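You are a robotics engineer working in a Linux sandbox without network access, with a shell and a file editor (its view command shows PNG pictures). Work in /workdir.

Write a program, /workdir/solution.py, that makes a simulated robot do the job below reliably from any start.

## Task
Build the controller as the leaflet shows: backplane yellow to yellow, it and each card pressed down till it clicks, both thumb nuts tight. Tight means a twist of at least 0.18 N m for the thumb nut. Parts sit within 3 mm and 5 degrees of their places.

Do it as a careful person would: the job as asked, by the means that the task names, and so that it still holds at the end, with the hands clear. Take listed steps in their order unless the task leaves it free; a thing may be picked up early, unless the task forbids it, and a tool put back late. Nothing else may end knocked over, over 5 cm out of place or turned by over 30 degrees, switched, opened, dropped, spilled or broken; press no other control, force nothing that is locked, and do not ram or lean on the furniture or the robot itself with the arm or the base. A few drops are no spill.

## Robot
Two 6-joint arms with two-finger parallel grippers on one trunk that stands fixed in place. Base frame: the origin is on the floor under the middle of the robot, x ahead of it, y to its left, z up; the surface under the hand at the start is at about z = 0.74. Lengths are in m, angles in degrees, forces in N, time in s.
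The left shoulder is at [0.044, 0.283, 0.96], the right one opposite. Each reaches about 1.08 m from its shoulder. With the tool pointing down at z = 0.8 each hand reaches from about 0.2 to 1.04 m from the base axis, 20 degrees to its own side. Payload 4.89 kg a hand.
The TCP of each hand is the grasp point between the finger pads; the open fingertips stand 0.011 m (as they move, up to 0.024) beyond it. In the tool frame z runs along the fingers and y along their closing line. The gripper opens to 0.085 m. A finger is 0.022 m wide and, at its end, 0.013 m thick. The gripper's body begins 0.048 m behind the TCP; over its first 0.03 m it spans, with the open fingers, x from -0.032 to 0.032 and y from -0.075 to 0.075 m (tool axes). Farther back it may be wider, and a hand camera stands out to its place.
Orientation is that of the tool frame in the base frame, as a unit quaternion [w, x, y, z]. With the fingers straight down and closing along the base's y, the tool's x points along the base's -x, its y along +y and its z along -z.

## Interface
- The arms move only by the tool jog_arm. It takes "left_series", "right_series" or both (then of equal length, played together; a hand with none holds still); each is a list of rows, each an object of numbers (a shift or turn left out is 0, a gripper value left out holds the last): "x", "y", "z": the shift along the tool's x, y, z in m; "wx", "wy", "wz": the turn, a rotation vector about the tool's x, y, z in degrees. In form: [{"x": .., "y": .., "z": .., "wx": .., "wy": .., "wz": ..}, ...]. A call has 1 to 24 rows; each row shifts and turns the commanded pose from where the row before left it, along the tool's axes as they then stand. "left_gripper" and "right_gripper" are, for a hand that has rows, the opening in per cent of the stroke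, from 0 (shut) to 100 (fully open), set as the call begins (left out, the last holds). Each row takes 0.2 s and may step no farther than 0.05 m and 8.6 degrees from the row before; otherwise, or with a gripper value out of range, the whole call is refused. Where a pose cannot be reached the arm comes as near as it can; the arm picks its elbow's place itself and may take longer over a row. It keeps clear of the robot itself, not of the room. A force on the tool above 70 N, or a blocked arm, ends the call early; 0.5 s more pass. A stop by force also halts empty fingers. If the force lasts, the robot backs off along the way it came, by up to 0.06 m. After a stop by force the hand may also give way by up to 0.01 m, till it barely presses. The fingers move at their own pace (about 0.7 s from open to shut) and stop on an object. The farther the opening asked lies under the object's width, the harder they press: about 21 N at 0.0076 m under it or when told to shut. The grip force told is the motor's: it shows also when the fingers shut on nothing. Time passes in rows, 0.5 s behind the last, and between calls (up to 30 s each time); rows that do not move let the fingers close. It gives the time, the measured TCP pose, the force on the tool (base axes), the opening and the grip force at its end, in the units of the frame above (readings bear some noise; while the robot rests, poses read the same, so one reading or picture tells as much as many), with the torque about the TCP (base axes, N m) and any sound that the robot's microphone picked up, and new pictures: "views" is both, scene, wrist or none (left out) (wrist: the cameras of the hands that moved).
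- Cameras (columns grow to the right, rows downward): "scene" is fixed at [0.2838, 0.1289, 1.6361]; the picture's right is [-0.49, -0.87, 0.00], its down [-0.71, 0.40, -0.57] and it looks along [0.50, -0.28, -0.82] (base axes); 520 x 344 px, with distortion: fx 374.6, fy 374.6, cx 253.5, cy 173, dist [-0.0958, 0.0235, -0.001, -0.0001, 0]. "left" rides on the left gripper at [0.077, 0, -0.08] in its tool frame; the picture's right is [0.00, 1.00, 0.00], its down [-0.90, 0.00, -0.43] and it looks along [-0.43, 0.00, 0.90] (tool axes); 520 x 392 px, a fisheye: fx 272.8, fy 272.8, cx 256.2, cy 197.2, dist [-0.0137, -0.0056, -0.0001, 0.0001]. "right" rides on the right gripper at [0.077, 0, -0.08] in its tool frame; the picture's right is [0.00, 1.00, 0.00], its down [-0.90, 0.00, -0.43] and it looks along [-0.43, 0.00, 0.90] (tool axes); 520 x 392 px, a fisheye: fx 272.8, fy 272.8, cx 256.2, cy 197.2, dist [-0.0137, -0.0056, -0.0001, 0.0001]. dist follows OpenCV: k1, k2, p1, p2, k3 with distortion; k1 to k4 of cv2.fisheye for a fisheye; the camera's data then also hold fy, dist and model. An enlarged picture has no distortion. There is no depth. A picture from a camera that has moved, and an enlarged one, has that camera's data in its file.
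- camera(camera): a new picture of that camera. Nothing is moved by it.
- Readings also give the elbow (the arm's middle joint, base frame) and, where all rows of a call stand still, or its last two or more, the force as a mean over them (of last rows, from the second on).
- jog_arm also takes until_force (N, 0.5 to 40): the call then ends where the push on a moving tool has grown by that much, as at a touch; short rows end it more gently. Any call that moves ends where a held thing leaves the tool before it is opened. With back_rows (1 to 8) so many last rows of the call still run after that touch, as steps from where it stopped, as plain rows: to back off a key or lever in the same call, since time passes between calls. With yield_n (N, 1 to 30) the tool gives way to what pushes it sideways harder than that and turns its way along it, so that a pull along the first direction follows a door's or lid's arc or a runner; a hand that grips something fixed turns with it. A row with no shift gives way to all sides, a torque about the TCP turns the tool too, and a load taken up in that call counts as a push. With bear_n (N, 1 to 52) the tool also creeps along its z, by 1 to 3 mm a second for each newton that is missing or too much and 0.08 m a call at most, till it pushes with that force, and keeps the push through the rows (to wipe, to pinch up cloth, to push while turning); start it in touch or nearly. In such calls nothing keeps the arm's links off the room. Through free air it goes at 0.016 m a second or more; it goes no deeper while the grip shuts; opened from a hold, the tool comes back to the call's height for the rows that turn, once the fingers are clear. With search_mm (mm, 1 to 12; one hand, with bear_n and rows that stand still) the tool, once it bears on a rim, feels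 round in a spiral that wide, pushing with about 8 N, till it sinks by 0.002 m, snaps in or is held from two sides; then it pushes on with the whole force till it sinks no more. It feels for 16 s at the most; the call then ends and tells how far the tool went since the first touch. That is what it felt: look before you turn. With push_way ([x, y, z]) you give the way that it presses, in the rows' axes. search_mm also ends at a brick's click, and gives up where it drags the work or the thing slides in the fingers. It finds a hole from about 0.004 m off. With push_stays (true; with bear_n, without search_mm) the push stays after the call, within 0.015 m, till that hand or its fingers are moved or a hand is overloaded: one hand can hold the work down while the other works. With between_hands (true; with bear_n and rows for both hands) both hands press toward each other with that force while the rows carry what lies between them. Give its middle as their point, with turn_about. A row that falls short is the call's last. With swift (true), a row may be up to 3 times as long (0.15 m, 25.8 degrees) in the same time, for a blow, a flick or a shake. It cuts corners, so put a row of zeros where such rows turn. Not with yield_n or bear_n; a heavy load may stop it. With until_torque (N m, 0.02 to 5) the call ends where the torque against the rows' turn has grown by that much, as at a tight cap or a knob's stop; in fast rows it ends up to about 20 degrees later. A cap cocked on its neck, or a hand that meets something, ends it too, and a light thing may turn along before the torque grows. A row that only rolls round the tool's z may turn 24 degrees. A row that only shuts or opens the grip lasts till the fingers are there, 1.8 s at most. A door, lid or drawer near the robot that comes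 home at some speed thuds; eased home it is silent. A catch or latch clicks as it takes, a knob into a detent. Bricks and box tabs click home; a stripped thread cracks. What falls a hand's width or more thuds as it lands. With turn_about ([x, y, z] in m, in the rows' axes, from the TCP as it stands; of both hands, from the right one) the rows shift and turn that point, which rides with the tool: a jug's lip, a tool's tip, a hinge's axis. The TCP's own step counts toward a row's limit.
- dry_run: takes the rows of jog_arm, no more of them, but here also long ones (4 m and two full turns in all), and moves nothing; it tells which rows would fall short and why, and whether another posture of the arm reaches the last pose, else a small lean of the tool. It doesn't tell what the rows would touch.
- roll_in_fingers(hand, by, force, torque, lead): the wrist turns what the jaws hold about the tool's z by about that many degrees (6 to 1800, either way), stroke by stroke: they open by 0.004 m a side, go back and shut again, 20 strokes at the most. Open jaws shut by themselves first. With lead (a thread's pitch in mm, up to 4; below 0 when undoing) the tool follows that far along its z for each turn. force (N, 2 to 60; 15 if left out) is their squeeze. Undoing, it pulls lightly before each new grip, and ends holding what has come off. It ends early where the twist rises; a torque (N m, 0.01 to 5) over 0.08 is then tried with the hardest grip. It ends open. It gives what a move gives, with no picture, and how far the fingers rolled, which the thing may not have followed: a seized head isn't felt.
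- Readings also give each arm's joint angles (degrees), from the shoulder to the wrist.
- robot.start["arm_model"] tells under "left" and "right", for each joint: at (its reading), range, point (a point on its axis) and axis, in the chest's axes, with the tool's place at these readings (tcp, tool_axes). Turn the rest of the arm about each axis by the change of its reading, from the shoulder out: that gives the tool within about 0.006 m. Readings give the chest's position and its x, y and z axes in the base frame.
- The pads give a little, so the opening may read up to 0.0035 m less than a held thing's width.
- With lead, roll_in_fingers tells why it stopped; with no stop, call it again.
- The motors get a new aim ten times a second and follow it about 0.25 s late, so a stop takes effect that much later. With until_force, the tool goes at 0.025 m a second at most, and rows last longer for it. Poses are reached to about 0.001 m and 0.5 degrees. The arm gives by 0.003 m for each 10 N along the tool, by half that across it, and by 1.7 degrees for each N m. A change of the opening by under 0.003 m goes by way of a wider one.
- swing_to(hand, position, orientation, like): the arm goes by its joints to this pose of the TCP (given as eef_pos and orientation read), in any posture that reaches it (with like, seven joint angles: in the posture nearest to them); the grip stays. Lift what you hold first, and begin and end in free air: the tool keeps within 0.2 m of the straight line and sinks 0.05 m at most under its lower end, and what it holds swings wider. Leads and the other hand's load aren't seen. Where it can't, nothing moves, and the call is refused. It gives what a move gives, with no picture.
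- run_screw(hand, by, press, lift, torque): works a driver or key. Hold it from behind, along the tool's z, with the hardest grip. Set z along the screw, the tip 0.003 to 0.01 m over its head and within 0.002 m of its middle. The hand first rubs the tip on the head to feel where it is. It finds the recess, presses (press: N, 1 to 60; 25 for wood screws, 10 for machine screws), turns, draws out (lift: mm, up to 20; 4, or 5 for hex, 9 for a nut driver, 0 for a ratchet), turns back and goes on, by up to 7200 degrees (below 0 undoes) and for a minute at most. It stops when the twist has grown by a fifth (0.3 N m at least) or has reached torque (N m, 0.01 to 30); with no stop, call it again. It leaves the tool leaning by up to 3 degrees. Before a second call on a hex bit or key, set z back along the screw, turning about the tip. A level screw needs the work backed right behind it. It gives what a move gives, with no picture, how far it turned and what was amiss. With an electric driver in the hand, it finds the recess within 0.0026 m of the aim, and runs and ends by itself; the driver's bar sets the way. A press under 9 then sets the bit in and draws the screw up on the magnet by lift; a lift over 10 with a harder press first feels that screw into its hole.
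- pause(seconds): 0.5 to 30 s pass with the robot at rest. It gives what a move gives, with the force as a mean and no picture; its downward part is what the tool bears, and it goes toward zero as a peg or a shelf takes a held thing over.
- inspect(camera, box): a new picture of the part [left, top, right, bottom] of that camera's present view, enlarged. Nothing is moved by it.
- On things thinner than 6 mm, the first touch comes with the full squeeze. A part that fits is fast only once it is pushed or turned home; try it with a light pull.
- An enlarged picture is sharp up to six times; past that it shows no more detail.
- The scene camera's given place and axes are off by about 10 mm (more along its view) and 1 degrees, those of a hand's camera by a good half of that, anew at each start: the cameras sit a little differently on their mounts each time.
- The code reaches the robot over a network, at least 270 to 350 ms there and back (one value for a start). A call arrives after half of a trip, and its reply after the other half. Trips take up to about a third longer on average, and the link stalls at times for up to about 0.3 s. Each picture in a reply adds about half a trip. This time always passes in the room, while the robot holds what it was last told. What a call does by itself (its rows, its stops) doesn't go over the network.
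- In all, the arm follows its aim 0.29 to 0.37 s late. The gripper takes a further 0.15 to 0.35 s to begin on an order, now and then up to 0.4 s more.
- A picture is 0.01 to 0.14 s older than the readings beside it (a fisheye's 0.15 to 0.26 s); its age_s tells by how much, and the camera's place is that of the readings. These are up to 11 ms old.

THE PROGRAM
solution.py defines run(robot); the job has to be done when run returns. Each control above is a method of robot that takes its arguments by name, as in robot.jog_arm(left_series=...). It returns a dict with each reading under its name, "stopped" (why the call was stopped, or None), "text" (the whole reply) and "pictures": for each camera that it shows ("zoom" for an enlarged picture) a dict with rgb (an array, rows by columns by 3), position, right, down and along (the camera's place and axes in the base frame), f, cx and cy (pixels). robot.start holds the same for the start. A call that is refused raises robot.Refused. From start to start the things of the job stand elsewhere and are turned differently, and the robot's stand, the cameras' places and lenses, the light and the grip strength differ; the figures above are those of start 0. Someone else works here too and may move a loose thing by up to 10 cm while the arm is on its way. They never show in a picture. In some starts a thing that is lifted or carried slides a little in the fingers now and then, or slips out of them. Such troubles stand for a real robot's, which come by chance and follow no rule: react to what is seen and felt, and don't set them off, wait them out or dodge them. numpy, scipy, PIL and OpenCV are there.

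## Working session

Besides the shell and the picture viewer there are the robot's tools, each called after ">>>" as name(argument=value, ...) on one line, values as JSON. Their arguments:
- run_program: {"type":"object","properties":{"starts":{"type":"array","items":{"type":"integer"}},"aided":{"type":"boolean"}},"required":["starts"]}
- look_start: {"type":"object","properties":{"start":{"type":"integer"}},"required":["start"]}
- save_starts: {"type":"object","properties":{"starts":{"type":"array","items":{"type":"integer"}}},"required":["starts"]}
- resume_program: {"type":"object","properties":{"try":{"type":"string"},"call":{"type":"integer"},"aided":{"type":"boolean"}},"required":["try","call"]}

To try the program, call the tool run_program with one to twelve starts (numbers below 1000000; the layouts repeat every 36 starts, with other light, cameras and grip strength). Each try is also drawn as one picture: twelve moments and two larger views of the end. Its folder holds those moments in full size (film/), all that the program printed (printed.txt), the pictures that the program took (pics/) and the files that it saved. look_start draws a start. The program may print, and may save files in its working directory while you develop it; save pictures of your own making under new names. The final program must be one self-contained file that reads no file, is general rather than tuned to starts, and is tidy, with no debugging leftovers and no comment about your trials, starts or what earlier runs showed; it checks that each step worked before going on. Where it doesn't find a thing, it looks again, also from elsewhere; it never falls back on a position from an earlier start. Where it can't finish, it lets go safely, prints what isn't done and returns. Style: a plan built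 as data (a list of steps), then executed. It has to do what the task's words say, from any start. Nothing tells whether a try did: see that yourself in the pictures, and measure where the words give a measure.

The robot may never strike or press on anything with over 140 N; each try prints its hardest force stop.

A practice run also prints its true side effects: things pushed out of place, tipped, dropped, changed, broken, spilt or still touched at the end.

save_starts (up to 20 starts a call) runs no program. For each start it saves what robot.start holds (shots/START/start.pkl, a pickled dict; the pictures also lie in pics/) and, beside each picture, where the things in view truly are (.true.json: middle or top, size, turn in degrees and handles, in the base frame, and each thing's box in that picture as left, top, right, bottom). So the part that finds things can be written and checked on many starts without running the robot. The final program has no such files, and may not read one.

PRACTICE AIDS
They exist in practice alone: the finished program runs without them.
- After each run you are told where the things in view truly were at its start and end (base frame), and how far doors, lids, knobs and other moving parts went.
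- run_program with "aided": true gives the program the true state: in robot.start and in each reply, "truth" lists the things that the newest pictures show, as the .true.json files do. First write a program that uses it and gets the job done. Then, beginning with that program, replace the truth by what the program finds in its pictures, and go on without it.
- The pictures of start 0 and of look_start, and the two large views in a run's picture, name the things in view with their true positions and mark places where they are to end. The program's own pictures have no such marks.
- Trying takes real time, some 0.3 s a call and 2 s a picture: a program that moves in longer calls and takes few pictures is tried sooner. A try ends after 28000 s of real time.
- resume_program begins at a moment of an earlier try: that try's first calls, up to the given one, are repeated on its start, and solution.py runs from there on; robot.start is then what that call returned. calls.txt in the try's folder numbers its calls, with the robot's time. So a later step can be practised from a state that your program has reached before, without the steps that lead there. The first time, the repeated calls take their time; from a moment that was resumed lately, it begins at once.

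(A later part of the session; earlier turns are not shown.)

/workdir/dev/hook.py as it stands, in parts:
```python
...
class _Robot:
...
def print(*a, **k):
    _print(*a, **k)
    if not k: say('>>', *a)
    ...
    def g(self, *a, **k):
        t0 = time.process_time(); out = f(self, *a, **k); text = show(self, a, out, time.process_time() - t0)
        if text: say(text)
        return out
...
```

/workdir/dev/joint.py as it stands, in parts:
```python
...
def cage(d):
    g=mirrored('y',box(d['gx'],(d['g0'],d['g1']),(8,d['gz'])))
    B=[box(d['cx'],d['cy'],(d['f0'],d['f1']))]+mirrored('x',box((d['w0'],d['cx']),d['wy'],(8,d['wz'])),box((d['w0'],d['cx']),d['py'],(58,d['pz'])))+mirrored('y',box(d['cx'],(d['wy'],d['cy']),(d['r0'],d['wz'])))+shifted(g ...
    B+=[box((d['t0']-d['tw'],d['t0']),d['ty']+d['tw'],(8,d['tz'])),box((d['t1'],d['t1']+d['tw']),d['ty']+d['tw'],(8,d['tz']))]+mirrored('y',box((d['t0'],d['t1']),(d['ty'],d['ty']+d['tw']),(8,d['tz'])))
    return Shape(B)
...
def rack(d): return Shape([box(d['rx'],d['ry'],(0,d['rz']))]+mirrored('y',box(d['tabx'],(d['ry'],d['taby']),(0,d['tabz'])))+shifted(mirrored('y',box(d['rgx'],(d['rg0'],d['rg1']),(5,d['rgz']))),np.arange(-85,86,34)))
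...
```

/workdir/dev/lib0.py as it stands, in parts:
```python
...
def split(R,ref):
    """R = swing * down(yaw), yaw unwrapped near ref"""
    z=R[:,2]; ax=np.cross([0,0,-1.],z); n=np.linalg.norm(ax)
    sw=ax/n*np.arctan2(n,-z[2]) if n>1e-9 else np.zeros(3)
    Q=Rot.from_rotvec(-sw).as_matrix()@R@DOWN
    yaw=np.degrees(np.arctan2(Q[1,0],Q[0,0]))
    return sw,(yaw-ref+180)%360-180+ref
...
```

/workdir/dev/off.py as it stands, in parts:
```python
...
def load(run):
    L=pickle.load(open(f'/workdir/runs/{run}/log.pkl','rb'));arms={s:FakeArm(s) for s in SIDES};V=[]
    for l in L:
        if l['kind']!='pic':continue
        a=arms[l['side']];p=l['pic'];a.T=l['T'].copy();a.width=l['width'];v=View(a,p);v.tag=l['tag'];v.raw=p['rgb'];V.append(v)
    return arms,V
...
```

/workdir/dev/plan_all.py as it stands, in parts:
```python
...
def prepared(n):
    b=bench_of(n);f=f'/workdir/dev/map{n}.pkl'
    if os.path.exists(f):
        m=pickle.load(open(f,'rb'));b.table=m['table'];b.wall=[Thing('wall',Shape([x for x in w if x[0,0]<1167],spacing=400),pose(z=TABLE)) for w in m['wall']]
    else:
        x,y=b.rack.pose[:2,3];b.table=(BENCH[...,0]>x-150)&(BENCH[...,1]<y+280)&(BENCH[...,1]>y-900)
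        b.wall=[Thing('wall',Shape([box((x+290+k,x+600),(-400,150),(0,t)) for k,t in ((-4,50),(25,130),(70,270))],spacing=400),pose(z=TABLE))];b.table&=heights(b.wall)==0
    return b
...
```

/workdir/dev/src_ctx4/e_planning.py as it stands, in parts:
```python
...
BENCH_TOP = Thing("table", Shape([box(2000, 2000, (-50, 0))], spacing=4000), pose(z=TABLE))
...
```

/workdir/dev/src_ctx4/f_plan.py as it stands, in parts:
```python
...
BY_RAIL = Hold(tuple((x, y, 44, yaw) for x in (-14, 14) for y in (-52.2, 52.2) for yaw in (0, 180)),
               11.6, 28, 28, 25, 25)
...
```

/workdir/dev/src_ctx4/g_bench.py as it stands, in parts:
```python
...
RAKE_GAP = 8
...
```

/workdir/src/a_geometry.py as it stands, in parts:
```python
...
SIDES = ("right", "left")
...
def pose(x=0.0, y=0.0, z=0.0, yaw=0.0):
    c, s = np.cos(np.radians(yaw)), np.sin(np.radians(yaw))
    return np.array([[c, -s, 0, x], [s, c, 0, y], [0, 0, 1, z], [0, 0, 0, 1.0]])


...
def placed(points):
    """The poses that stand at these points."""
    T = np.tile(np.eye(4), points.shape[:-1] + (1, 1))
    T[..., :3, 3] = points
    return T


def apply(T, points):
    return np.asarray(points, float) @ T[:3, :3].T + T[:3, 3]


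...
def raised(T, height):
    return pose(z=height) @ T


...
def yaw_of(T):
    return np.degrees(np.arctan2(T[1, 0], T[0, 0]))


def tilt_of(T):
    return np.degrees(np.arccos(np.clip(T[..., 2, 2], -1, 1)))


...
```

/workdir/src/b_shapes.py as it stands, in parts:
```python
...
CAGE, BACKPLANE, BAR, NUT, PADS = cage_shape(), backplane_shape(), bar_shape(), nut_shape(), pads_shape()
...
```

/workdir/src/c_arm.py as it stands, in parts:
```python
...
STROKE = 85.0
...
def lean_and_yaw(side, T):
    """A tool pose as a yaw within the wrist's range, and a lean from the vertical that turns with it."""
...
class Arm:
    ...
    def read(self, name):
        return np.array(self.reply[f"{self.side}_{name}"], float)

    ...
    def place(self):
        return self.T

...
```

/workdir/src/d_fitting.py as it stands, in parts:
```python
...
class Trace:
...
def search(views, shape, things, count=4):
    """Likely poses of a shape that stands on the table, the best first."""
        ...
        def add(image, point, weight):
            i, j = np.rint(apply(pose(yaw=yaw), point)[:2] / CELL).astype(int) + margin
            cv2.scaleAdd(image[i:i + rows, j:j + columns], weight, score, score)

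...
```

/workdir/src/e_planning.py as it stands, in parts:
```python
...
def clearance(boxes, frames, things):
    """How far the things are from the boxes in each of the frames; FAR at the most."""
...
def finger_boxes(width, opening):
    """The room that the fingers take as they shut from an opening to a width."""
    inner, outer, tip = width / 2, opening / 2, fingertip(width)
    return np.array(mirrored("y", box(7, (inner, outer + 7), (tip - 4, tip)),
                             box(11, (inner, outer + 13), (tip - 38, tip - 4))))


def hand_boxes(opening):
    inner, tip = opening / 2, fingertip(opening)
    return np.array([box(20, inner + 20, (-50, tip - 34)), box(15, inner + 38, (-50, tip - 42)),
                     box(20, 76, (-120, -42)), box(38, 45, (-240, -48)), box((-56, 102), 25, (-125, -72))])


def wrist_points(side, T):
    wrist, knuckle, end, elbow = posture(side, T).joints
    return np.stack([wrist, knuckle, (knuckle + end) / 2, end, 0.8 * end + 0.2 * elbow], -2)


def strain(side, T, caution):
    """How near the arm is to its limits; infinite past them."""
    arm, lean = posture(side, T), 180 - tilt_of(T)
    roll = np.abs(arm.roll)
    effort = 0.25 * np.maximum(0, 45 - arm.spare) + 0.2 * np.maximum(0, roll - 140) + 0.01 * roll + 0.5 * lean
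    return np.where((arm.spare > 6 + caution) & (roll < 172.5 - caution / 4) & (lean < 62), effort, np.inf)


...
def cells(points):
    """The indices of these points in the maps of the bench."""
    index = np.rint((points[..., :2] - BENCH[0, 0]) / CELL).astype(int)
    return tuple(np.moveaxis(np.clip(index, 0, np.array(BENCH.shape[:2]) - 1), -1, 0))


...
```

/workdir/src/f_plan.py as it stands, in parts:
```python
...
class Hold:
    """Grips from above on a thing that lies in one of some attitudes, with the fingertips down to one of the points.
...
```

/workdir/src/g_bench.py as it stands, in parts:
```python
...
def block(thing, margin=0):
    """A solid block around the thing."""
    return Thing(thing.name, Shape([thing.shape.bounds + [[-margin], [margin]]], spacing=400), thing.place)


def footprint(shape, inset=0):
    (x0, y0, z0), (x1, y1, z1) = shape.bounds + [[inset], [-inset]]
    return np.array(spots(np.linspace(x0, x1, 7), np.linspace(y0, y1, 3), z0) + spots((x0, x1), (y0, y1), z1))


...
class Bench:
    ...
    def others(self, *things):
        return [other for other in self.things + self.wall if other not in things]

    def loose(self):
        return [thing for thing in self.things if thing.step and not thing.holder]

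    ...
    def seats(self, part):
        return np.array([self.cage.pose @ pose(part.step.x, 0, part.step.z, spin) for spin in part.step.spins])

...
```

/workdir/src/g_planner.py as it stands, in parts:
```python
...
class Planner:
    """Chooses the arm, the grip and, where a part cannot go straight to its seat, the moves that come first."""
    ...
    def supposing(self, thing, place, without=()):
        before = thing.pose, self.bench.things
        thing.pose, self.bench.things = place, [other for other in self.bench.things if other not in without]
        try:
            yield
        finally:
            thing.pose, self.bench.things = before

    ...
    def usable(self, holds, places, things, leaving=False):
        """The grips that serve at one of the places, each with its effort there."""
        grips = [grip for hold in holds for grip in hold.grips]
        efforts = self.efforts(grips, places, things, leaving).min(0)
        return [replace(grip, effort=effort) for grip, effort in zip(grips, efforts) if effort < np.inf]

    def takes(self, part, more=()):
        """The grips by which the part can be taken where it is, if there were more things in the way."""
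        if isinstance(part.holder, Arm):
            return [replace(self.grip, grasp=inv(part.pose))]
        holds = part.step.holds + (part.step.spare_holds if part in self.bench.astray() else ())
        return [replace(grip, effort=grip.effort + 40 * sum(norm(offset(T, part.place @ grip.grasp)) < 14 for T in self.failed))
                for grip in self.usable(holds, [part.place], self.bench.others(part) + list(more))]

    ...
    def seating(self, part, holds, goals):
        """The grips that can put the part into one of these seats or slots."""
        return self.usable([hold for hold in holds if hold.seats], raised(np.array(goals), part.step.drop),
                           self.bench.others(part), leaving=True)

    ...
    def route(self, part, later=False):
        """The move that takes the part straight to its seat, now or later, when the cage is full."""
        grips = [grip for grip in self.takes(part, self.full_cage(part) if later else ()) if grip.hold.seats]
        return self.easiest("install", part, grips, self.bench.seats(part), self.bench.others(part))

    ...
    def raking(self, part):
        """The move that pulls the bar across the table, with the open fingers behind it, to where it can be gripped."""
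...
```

View /workdir/v/a.png

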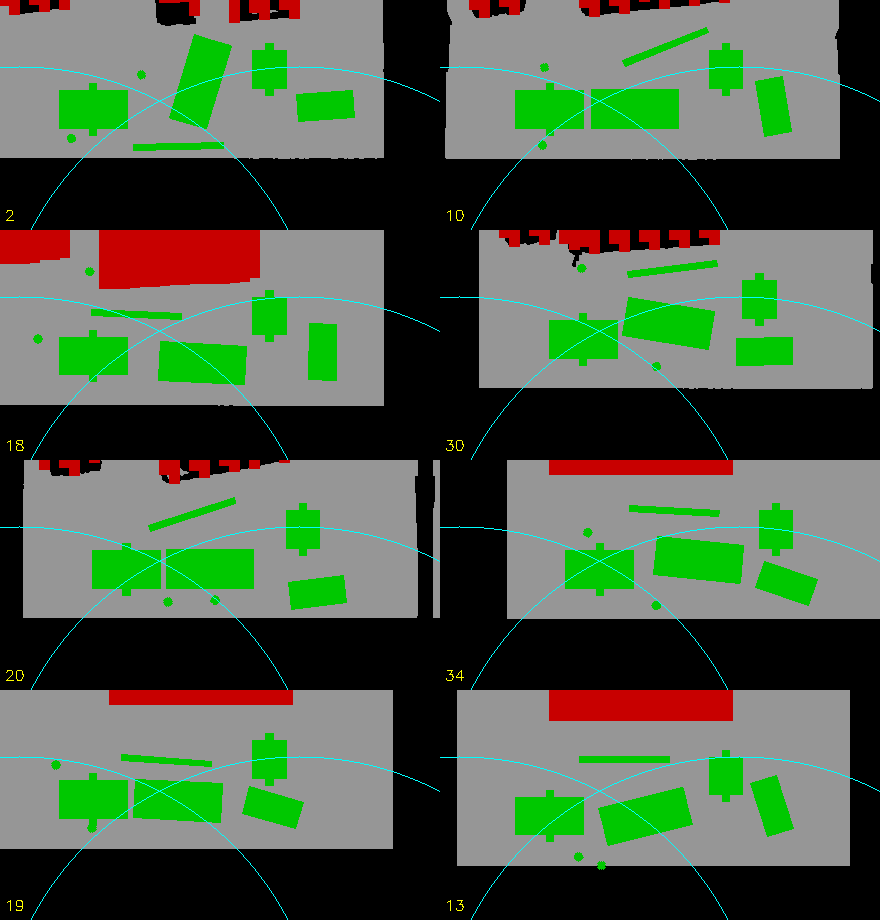

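```bash
cd /workdir; cat > dev/why.py <<'E'
exec(open('/workdir/dev/plan_all.py').read().split("if __name__")[0])
for n in eval(sys.argv[1]):
    b=prepared(n);p=Planner(b);p.caution=int(sys.argv[2]);t0=time.time()
    row=[]
    for part in b.parts:
        tk={g.side[0] for g in p.takes(part)};st={g.side[0] for g in p.seating(part,part.step.holds,b.seats(part))}
        row.append(f"{part.name.split()[0][:4]}:{''.join(sorted(tk)) or '-'}/{''.join(sorted(st)) or '-'}{'' if p.route(part) else '*'}"+(('+rake' if p.raking(part) else '+NORAKE') if part.shape is BAR and not tk else ''))
    print(n,' '.join(row),'drag',len(p.usable([BY_RAIL],[b.cage.pose],b.others(b.cage))),'bar',b.parts[9].pose[:2,3],round(yaw_of(b.parts[9].pose)),f'{time.time()-t0:.1f}s')
    if len(sys.argv)>3:
        c=b.cage.pose
        for dx in range(-140,1,20):
            line=''
            for dy in range(120,-181,-20):
                P=pose(dx,dy)@c;fixed=[t for t in b.others(b.cage,*b.loose()) if t.holder is not b.cage]
                if clearance(block(b.cage).shape.boxes,pose(dx,dy)@c,fixed)<5: line+='  ####  ';continue
                with p.supposing(b.cage,P,without=b.loose()):
                    s=''.join(str(k) if k<10 else 'n' for k,part in enumerate(b.parts) if not (p.route(part) if part.holder else p.seating(part,part.step.holds,b.seats(part))))
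                edge='' if b.table[cells(apply(P,footprint(CAGE,25)))].all() else '~'
                line+=f"{edge+(s or '.'):^8}"[:8]
            print(f'{dx:5}',line)
E
export OMP_NUM_THREADS=1; (python3 dev/why.py "[2,10,14,18]" 4 1 > /tmp/a.txt 2>&1 & python3 dev/why.py "[20,30,34,19]" 4 1 > /tmp/b.txt 2>&1; wait); cat /tmp/a.txt /tmp/b.txt
```

```text
2 back:r/r red:lr/-* blue:l/r* whit:lr/r* gree:lr/r* gree:l/r* yell:lr/r* air:r/lr fan:r/r reta:lr/lr thum:lr/-* thum:lr/r* drag 42 bar [729. -56.] 91 1.9s
 -140   ~1n     ~1n     ~12n    ~12n    ~12     ~12     ~12     ~12     ~12     ~12     ~12     ####    ####    ####    ####    ####  
 -120   ~12n    ~12n    ~12n   ~123n   ~123n   ~123n    ~12n    ~12n    ~12     ####    ####    ####    ####    ####    ####    ####  
 -100   123n    123n    123n    123n   1234n   1234n   1234n   1234n   12345n   ####    ####    ####    ####    ####    ####    ####  
  -80   123n   1234n   1234n   1234n   1234n   1234n   12345n  12345n  12345n   ####    ####    ####    ####    ####    ####    ####  
  -60  1234n   1234n   1234n   12345n  12345n  12345n  12345n 123456n 123456n   ####    ####    ####    ####    ####    ####    ####  
  -40 123458n  12345n  12345n  12345n 123456n 123456n 123456n 123456n 123456n   ####    ####    ####    ####    ####    ####    ####  
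  -20 1234578n123456781234568n123456n 123456n 123456n 123456n 123456n 123456n   ####    ####    ####    ####    ####    ####    ####  
    0 0123456712345678123456781234568n1234568n123456n 123456n 123456n 123456n 123456n   ####    ####    ####    ####    ####    ####  
10 back:r/lr red:lr/lr blue:l/lr whit:lr/lr gree:lr/lr gree:lr/lr yell:lr/lr air:r/lr fan:r/lr reta:-/lr*+NORAKE thum:lr/l thum:l/r* drag 100 bar [1028. -199.] -68 2.3s
 -140   ####     ~.      ~.      ~.      ~.      ~.      ~.      ~.      ~.      ~.      ~.      ~.      ~.      ~.      ~.      ~.   
 -120   ####    ####    ####    ####    ####    ####     ~.      ~.      ~.      ~.      ~.      ~.      ~.      ~.      ~.      ~.   
 -100   ####    ####    ####    ####    ####    ####     .       .       .       .       .       .       .       .       .       .    
  -80   ####    ####    ####    ####    ####    ####     .       .       .       .       .       .       .       .       .       .    
  -60   ####    ####    ####    ####    ####    ####     .       .       .       .       .       .       .       .       .       .    
  -40   ####    ####    ####    ####    ####    ####     .       .       .       .       .       .       .       .       .       .    
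  -20   ####    ####    ####    ####    ####    ####     3       .       .       .       .       .       .      ####    ####    ####  
    0   ####    ####    ####    ####    ####    ####     .       .       .       .       .      ####    ####    ####    ####    ####  
14 back:r/r red:lr/lr blue:lr/lr whit:lr/lr gree:lr/r gree:lr/r yell:lr/r air:r/r fan:r/r reta:-/lr*+NORAKE thum:lr/r thum:lr/r drag 94 bar [1010. -252.] 98 5.5s
 -140    ~.      ~.      ~.      ~.      ~.      ~.      ~.      ~.      ~.      ~.      ~.      ~.      ~.      ~.      ~.      ~.   
 -120   ####    ####    ####    ####     .       .       .       .       .       .       .       .       .       .       .       .    
 -100   ####    ####    ####    ####     .       .       .       .       .       .       .       .       .       .       .       .    
  -80   ####    ####    ####    ####     .       .       .       .       .       .       .       .      ####    ####     .       .    
  -60   ####    ####    ####    ####     .       .       .       .       .       .       .       .      ####    ####    ####    ####  
  -40   ####    ####    ####    ####     .       .       .       .       .       .      ####    ####    ####    ####    ####    ####  
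  -20   ####    ####    ####    ####     .       .       .       .       .       .      ####    ####    ####    ####    ####    ####  
    0   ####    ####    ####    ####     .       .       .       .       .      ####    ####    ####    ####    ####    ####    ####  
18 back:r/lr red:lr/lr blue:l/lr whit:lr/lr gree:lr/lr gree:lr/lr yell:lr/lr air:r/lr fan:r/lr reta:l/lr thum:l/r* thum:-/lr* drag 136 bar [915.  68.] 88 1.9s
 -140    ~.      ~.      ~.      ~.      ~.      ~.      ~.      ~.      ~.      ~.      ~.      ~.      ~.      ~.      ~2      ~2   
 -120    ~.      ~.      ~.      ~.      ~.      ~.      ~.      ~.      ~.      ~.      ~.      ~.      ~.      ~2      ~2      ~2   
 -100   ####    ####     ~.      ~.      ~.      ~.      ~.      ~.      ~.      ~.      ~.      ~.      ~.      ~2      ~2     ~28   
  -80   ####    ####     .       .       .       .       .       .       .       .       .       .       2       2       2       28   
  -60   ####    ####     .       .       .       .       .       .       .       .       .       2       2       2       2       28   
  -40   ####    ####     .       .       .       .       .       .       .       .       2       2       2       2       2       28   
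  -20   ####    ####     .       .       .       .       .       .       .       .       2       2       2       2       2       28   
    0   ####    ####     .       .       .       .       .       .       .       2       2       2       2       25      25     258   
20 back:r/lr red:lr/lr blue:lr/lr whit:lr/lr gree:lr/lr gree:lr/lr yell:lr/lr air:r/r fan:r/r reta:-/lr*+NORAKE thum:lr/r thum:lr/r drag 100 bar [1005.  -98.] -72 2.5s
 -140   ####     ~.      ~.      ~.      ~.      ~.      ~.      ~.      ~.      ~.      ~.      ~.      ~.      ~.      ~.      ~.   
 -120   ####     ~.      ~.      ~.      ~.      ~.      ~.      ~.      ~.      ~.      ~.      ~.      ~.      ~.      ~.      ~.   
 -100   ####    ####    ####    ####    ####    ####     .       .       .       .       .       .       .       .       .       .    
  -80   ####    ####    ####    ####    ####    ####     .       .       .       .       .       .       .       .       .       .    
  -60   ####    ####    ####    ####    ####    ####     .       .       .       .       .       .       .       .       .       .    
  -40   ####    ####    ####    ####    ####    ####     .       .       .       .       .       .       .       .       .       .    
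  -20   ####    ####    ####    ####    ####    ####     .       .       .       .       .       .       .      ####    ####    ####  
    0   ####    ####    ####    ####    ####    ####     .       .       .       .       .       .       .      ####    ####    ####  
30 back:r/r red:lr/lr blue:lr/lr whit:lr/lr gree:lr/r gree:lr/r yell:lr/r air:r/r fan:r/r reta:-/r*+NORAKE thum:lr/-* thum:-/r* drag 70 bar [1051. -219.] 97 1.8s
 -140   ####    ####    ####    ####    ####     .       .       .       .       .       .       .       .       .       .       .    
 -120   ####    ####    ####    ####    ####    ####     .       .       .       .       .       .       .       .       .       .    
 -100   ####    ####    ####    ####    ####    ####     .       .       .       .       .       .       .       .       .       .    
  -80   ####    ####    ####    ####    ####    ####     .       .       .       .       .       .       .       .       .       .    
  -60   ####    ####    ####    ####    ####    ####     .       .       .       .       .       .       .       .       .       .    
  -40   ####    ####    ####    ####    ####    ####     .       .       .       .       .       .      ####    ####    ####    ####  
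  -20   ####    ####    ####    ####    ####    ####     .       .       .       .       .      ####    ####    ####    ####    ####  
    0   ####    ####    ####    ####    ####    ####     n       n       n       .       .      ####    ####    ####    ####    ####  
34 back:r/r red:lr/r blue:lr/r whit:lr/r gree:lr/r gree:lr/r yell:lr/r air:r/r fan:r/r reta:-/r*+NORAKE thum:lr/r thum:-/r* drag 88 bar [1015. -224.] -93 1.8s
 -140   ####    ####    ####     ~.      ~.      ~.      ~.      ~.      ~.      ~.      ~.      ~.      ~.      ~.      ~.      ~.   
 -120   ####    ####    ####     .       .       .       .       .       .       .       .       .       .       .       .       .    
 -100   ####    ####    ####     .       .       .       .       .       .       .       .       .       .       .       .       .    
  -80   ####    ####    ####    ####     .       .       .       .       .       .       .       .       .       .       .       .    
  -60   ####    ####    ####    ####     .       .       .       .       .       .       .       .       .       .       .       .    
  -40   ####    ####    ####    ####     .       .       .       .       .       .       .       .       .      ####    ####    ####  
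  -20   ####    ####    ####    ####     .       .       .       .       .       .       .      ####    ####    ####    ####    ####  
    0   ####    ####    ####    ####     .       .       .       .       .      ####    ####    ####    ####    ####    ####    ####  
19 back:r/lr red:lr/lr blue:l/lr whit:lr/lr gree:lr/lr gree:l/lr yell:lr/lr air:r/lr fan:r/lr reta:-/lr*+NORAKE thum:l/l thum:-/r* drag 102 bar [956. -21.] -94 1.8s
 -140   ####     ~.      ~.      ~.      ~.      ~.      ~.      ~.      ~.      ~.      ~.      ~.      ~.      ~.      ~.      ~.   
 -120   ####    ####    ####    ####    ####     ~.      ~.      ~.      ~.      ~.      ~.      ~.      ~.      ~.      ~.      ~.   
 -100   ####    ####    ####    ####    ####    ####     .       .       .       .       .       .       .       .       .       .    
  -80   ####    ####    ####    ####    ####    ####     .       .       .       .       .       .       .       .       .       .    
  -60   ####    ####    ####    ####    ####    ####     .       .       .       .       .       .       .       .       .       .    
  -40   ####    ####    ####    ####    ####    ####     .       .       .       .       .       .       .       .       .       .    
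  -20   ####    ####    ####    ####    ####    ####     .       .       .       .       .       .       .       .       .       .    
    0   ####    ####    ####    ####    ####    ####     .       .       .       .       .       .       .      ####    ####    ####  
```

```bash
cd /workdir; export OMP_NUM_THREADS=1; python3 - <<'E'
exec(open('/workdir/dev/plan_all.py').read().split("if __name__")[0])
import os
names=set()
for n in range(36):
    L=None
    for f in glob.glob(f'/workdir/shots/{n}/pics/*.true.json'):
        for t in json.load(open(f))['things']:
            names.add(t['name'])
            if 'leaflet' in t['name'] or 'sheet' in t['name']: L=t
    b=prepared(n);w=b.wall[0].shape.boxes
    print(n,'map' if os.path.exists(f'dev/map{n}.pkl') else '   ','rack',b.rack.pose[:2,3].round(),'wall',w[:,0,0].min(),L and (L['centre'],L['size'],L['yaw'],L['tilt']),'bar',b.parts[9].pose[:2,3].round())
print(names)
E
```

```text
0     rack [740. 149.] wall 1026.0 None bar [ 885. -136.]
1     rack [790. 149.] wall 1076.0 None bar [935. -29.]
2 map rack [840. 199.] wall 1088.0 None bar [729. -56.]
3 map rack [790.  49.] wall 1019.0 None bar [ 741. -222.]
4 map rack [740.  99.] wall 1016.0 None bar [ 860. -141.]
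5 map rack [740. 149.] wall 989.0 None bar [ 893. -100.]
6     rack [740.  -1.] wall 1026.0 None bar [ 931. -310.]
7 map rack [740. 199.] wall 1019.0 None bar [936. 166.]
8 map rack [790.  99.] wall 1064.0 None bar [ 692. -210.]
9 map rack [840.  -1.] wall 1025.0 None bar [ 966. -218.]
10 map rack [840. 149.] wall 1112.0 None bar [1028. -199.]
11     rack [740.  49.] wall 1026.0 None bar [ 899. -294.]
12 map rack [840.  49.] wall 1091.0 None bar [ 960. -147.]
13     rack [790. 149.] wall 1076.0 None bar [960. -74.]
14     rack [790.  49.] wall 1076.0 None bar [1010. -252.]
15     rack [790. 149.] wall 1076.0 None bar [ 934. -195.]
16     rack [740.  49.] wall 1026.0 None bar [ 862. -274.]
17     rack [790.  99.] wall 1076.0 None bar [ 931. -142.]
18 map rack [790. 199.] wall 992.0 None bar [915.  68.]
19     rack [840. 199.] wall 1126.0 None bar [956. -21.]
20 map rack [840.  99.] wall 1097.0 None bar [1005.  -98.]
21 map rack [790.  49.] wall 1016.0 None bar [ 895. -214.]
22     rack [740.  99.] wall 1026.0 None bar [810. -28.]
23 map rack [790. 199.] wall 1067.0 None bar [ 910. -142.]
24     rack [740.  99.] wall 1026.0 None bar [ 880. -212.]
25     rack [740. 149.] wall 1026.0 None bar [ 955. -186.]
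26     rack [790.  -1.] wall 1076.0 None bar [ 951. -225.]
27     rack [740.  49.] wall 1026.0 None bar [ 888. -122.]
28 map rack [740. 149.] wall 998.0 None bar [ 655. -415.]
29     rack [740.  99.] wall 1026.0 None bar [ 893. -220.]
30 map rack [840.  49.] wall 1082.0 None bar [1051. -219.]
31     rack [790.  49.] wall 1076.0 None bar [ 964. -209.]
32     rack [790.  -1.] wall 1076.0 None bar [ 962. -180.]
33     rack [790. 149.] wall 1076.0 None bar [ 936. -148.]
34     rack [840.  -1.] wall 1126.0 None bar [1015. -224.]
35     rack [790.  99.] wall 1076.0 None bar [ 996. -199.]
{'air filter', 'thumb nut', 'card cage', 'retaining bar', 'yellow plug-in card', 'backplane', 'blue plug-in card', 'red plug-in card', 'fan cassette', 'green plug-in card', 'white plug-in card'}
```

```bash
cd /workdir; export OMP_NUM_THREADS=1; cat > dev/maps.py <<'E'
import glob,pickle,os,re
for f in sorted(glob.glob('/workdir/runs/*/state*.pkl')):
    n=int(re.search(r'start(\d+)',f).group(1))%36;m=f'/workdir/dev/map{n}.pkl'
    if not os.path.exists(m):
        d=pickle.load(open(f,'rb'));pickle.dump(dict(table=d['table'],wall=d['wall']),open(m,'wb'))
print('no map:',[n for n in range(36) if not os.path.exists(f'/workdir/dev/map{n}.pkl')])
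E
python3 dev/maps.py; python3 - <<'E'
exec(open('/workdir/dev/plan_all.py').read().split("if __name__")[0])
for n in (10,14,20,30,34,19):
    b=prepared(n);p=Planner(b);bar=b.parts[9];print('---',n,bar.pose[:2,3],round(yaw_of(bar.pose)),'wall gap',clearance(BAR.boxes,bar.pose,b.wall))
    for caution in (0,4):
      p.caution=caution
      for label,things in (('all',b.others(bar)),('nocage',b.others(bar,b.cage)),('none',[])):
        out=[]
        for way in (1,-1):
            hold = Hold([(0, -(20 + RAKE_GAP) * way, 1.5)], ALONG_X, 55, (STROKE,) * 3, 25)
            g=p.usable([hold],[bar.pose],things)
            out.append(sorted({(x.side[0],round(180-tilt_of(x.grasp))) for x in g})[:3])
        way=1 if bar.pose[0,1]<0 else -1
        ok=[]
        for pull in range(0,200,12):
            with p.supposing(bar,bar.pose@pose(0,way*pull)):
                if p.usable(BY_BAR,[bar.pose],things): ok.append(pull)
        print(caution,label,out,'take at',ok[:1],ok[-1:])
E
```

```text
no map: [15, 17, 19, 22, 24, 25, 26, 27, 29, 31, 32, 33, 34, 35]
--- 10 [1028. -199.] -68 wall gap 30.0
0 all [[], []] take at [72] [192]
0 nocage [[('r', 15), ('r', 20), ('r', 25)], [('r', 30), ('r', 35), ('r', 40)]] take at [72] [192]
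0 none [[('r', 15), ('r', 20), ('r', 25)], [('r', 30), ('r', 35), ('r', 40)]] take at [72] [192]
4 all [[], []] take at [84] [192]
4 nocage [[('r', 15), ('r', 20), ('r', 25)], [('r', 30), ('r', 35), ('r', 40)]] take at [72] [192]
4 none [[('r', 15), ('r', 20), ('r', 25)], [('r', 30), ('r', 35), ('r', 40)]] take at [72] [192]
--- 14 [1010. -252.] 98 wall gap 29.3982455585911
0 all [[('r', 20), ('r', 25)], [('r', 5), ('r', 10)]] take at [48] [72]
0 nocage [[('r', 20), ('r', 25), ('r', 30)], [('r', 5), ('r', 10), ('r', 15)]] take at [48] [192]
0 none [[('r', 20), ('r', 25), ('r', 30)], [('r', 5), ('r', 10), ('r', 15)]] take at [48] [192]
4 all [[('r', 20), ('r', 25)], [('r', 10)]] take at [60] [60]
4 nocage [[('r', 20), ('r', 25), ('r', 30)], [('r', 10), ('r', 15), ('r', 20)]] take at [60] [192]
4 none [[('r', 20), ('r', 25), ('r', 30)], [('r', 10), ('r', 15), ('r', 20)]] take at [60] [192]
--- 20 [1005.  -98.] -72 wall gap 30.0
0 all [[], []] take at [] []
0 nocage [[('r', 15), ('r', 20), ('r', 25)], [('r', 30), ('r', 35), ('r', 40)]] take at [84] [192]
0 none [[('r', 15), ('r', 20), ('r', 25)], [('r', 30), ('r', 35), ('r', 40)]] take at [60] [192]
4 all [[], []] take at [] []
4 nocage [[('r', 15), ('r', 20), ('r', 25)], [('r', 35)]] take at [96] [192]
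4 none [[('r', 15), ('r', 20), ('r', 25)], [('r', 35)]] take at [60] [192]
--- 30 [1051. -219.] 97 wall gap 30.0
0 all [[], []] take at [] []
0 nocage [[('r', 35), ('r', 40)], [('r', 20), ('r', 25), ('r', 30)]] take at [96] [192]
0 none [[('r', 35), ('r', 40)], [('r', 20), ('r', 25), ('r', 30)]] take at [96] [192]
4 all [[], []] take at [] []
4 nocage [[], [('r', 20), ('r', 25), ('r', 30)]] take at [96] [192]
4 none [[], [('r', 20), ('r', 25), ('r', 30)]] take at [96] [192]
--- 34 [1015. -224.] -93 wall gap 30.0
0 all [[('r', 10)], []] take at [] []
0 nocage [[('r', 10), ('r', 15), ('r', 20)], [('r', 25), ('r', 30), ('r', 35)]] take at [36] [192]
0 none [[('r', 10), ('r', 15), ('r', 20)], [('r', 25), ('r', 30), ('r', 35)]] take at [36] [192]
4 all [[], []] take at [] []
4 nocage [[('r', 10), ('r', 15), ('r', 20)], [('r', 25), ('r', 30), ('r', 35)]] take at [36] [192]
4 none [[('r', 10), ('r', 15), ('r', 20)], [('r', 25), ('r', 30), ('r', 35)]] take at [36] [192]
--- 19 [956. -21.] -94 wall gap 30.0
0 all [[], []] take at [] []
0 nocage [[('l', 15), ('l', 20), ('l', 25)], [('l', 35), ('r', 30), ('r', 35)]] take at [0] [192]
0 none [[('l', 15), ('l', 20), ('l', 25)], [('l', 35), ('l', 40), ('l', 45)]] take at [0] [192]
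4 all [[], []] take at [] []
4 nocage [[('l', 20), ('l', 25), ('l', 30)], [('l', 35), ('r', 30), ('r', 35)]] take at [0] [192]
4 none [[('l', 20), ('l', 25), ('l', 30)], [('l', 35), ('l', 40), ('l', 45)]] take at [0] [192]
```

```bash
cd /workdir; python3 - <<'E'
import cv2,numpy as np
ims=[cv2.resize(cv2.imread(f'shots/{n}/pics/000_scene.png'),None,fx=1.3,fy=1.3) for n in (18,30,34,2)]
cv2.imwrite('v/a.png',np.vstack([np.hstack(ims[:2]),np.hstack(ims[2:])]))
E
```

```text
(no output)
```

View /workdir/v/a.png

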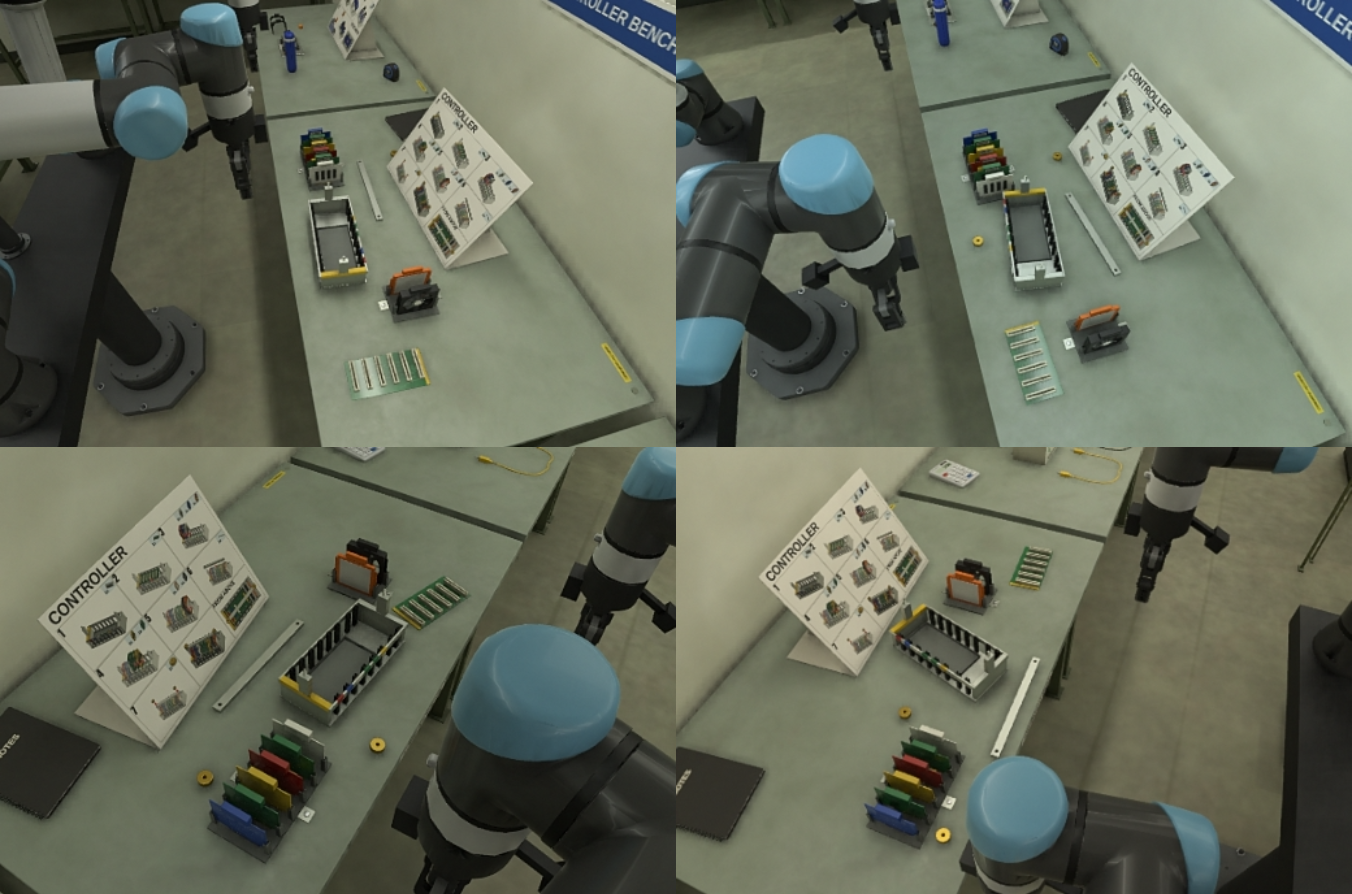

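```bash
cd /workdir; export OMP_NUM_THREADS=1; cat > dev/why2.py <<'E'
def stages(p,part,holds,place=None,leaving=False):
    b=p.bench;place=part.place if place is None else place
    for side in SIDES:
        rows=[]
        for hold in holds:
            G=np.array([g.grasp for g in hold.grips if g.side==side]);T=place@G;o=hold.release if leaving else hold.opening
            ok=(strain(side,T,0)<np.inf)&(strain(side,raised(T,hold.rise),0)<np.inf)
            f,h=finger_boxes(hold.width,o),hand_boxes(o)
            for t in T[ok]:
                worst=min([(float(clearance(f,t,[BENCH_TOP]))+.6,'f-table')]+[(float(clearance(f,t,[x]))-1,'f-'+x.name) for x in b.others(part)]+[(float(clearance(h,t,[x]))-3,'h-'+x.name) for x in b.others(part)+[BENCH_TOP]]+[(float(clearance(JOINT[None],placed(wrist_points(side,t)),[x]).min())-8,'j-'+x.name) for x in b.others(part)+[BENCH_TOP]])
                rows.append((round(worst[0]),worst[1],round(180-tilt_of(t)),round(lean_and_yaw(side,t)[3])))
        print('  ',side,len(rows),sorted(rows,reverse=True)[:5])
E
python3 - <<'E'
exec(open('/workdir/dev/plan_all.py').read().split("if __name__")[0]);exec(open('/workdir/dev/why2.py').read())
for n in (18,30,34,19):
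    b=prepared(n);p=Planner(b);print(n,b.parts[11].pose[:2,3]);stages(p,b.parts[11],BY_NUT)
    if n==18: print(b.wall[0].shape.boxes[::3,0,:2].tolist())
E
```

```text
18 [1044.  209.]
   right 0 []
   left 50 [(-9, 'j-blue card', 50, 134), (-12, 'h-wall', 40, 134), (-12, 'h-wall', 40, -46), (-12, 'h-table', 50, -46), (-14, 'h-wall', 45, 114)]
[[1025.0, -300.0], [1013.0, -270.0], [1010.0, -240.0], [1007.0, -210.0], [1007.0, -180.0], [1007.0, -150.0], [1007.0, -120.0], [1004.0, -90.0], [1004.0, -60.0], [1001.0, -30.0], [998.0, 0.0], [998.0, 30.0], [995.0, 60.0], [992.0, 90.0], [992.0, 120.0], [992.0, 150.0], [1085.0, 270.0], [1079.0, 300.0], [1079.0, 330.0], [1070.0, 360.0], [1067.0, 390.0], [1067.0, 420.0], [1067.0, 450.0]]
30 [1053.   53.]
   right 0 []
   left 6 [(-28, 'j-blue card', 45, 146), (-28, 'j-blue card', 45, -34), (-31, 'j-blue card', 50, 146), (-31, 'j-blue card', 50, -34), (-32, 'j-blue card', 45, -14)]
34 [950.  35.]
   right 59 [(-8, 'h-green card', 20, -144), (-15, 'h-green card', 25, -144), (-16, 'h-yellow card', 25, 176), (-19, 'h-yellow card', 35, -124), (-21, 'h-red card', 45, 76)]
   left 94 [(-2, 'h-yellow card', 15, -184), (-5, 'h-yellow card', 15, 156), (-8, 'h-yellow card', 20, -184), (-8, 'h-green card', 20, 156), (-13, 'h-yellow card', 15, 136)]
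19 [754. 203.]
   right 149 [(2, 'f-table', 50, 185), (2, 'f-table', 50, 165), (2, 'f-table', 45, 185), (2, 'f-table', 45, 165), (2, 'f-table', 40, 185)]
   left 376 [(2, 'f-table', 50, -175), (2, 'f-table', 45, 165), (2, 'f-table', 45, -175), (2, 'f-table', 40, 165), (2, 'f-table', 40, 5)]
```

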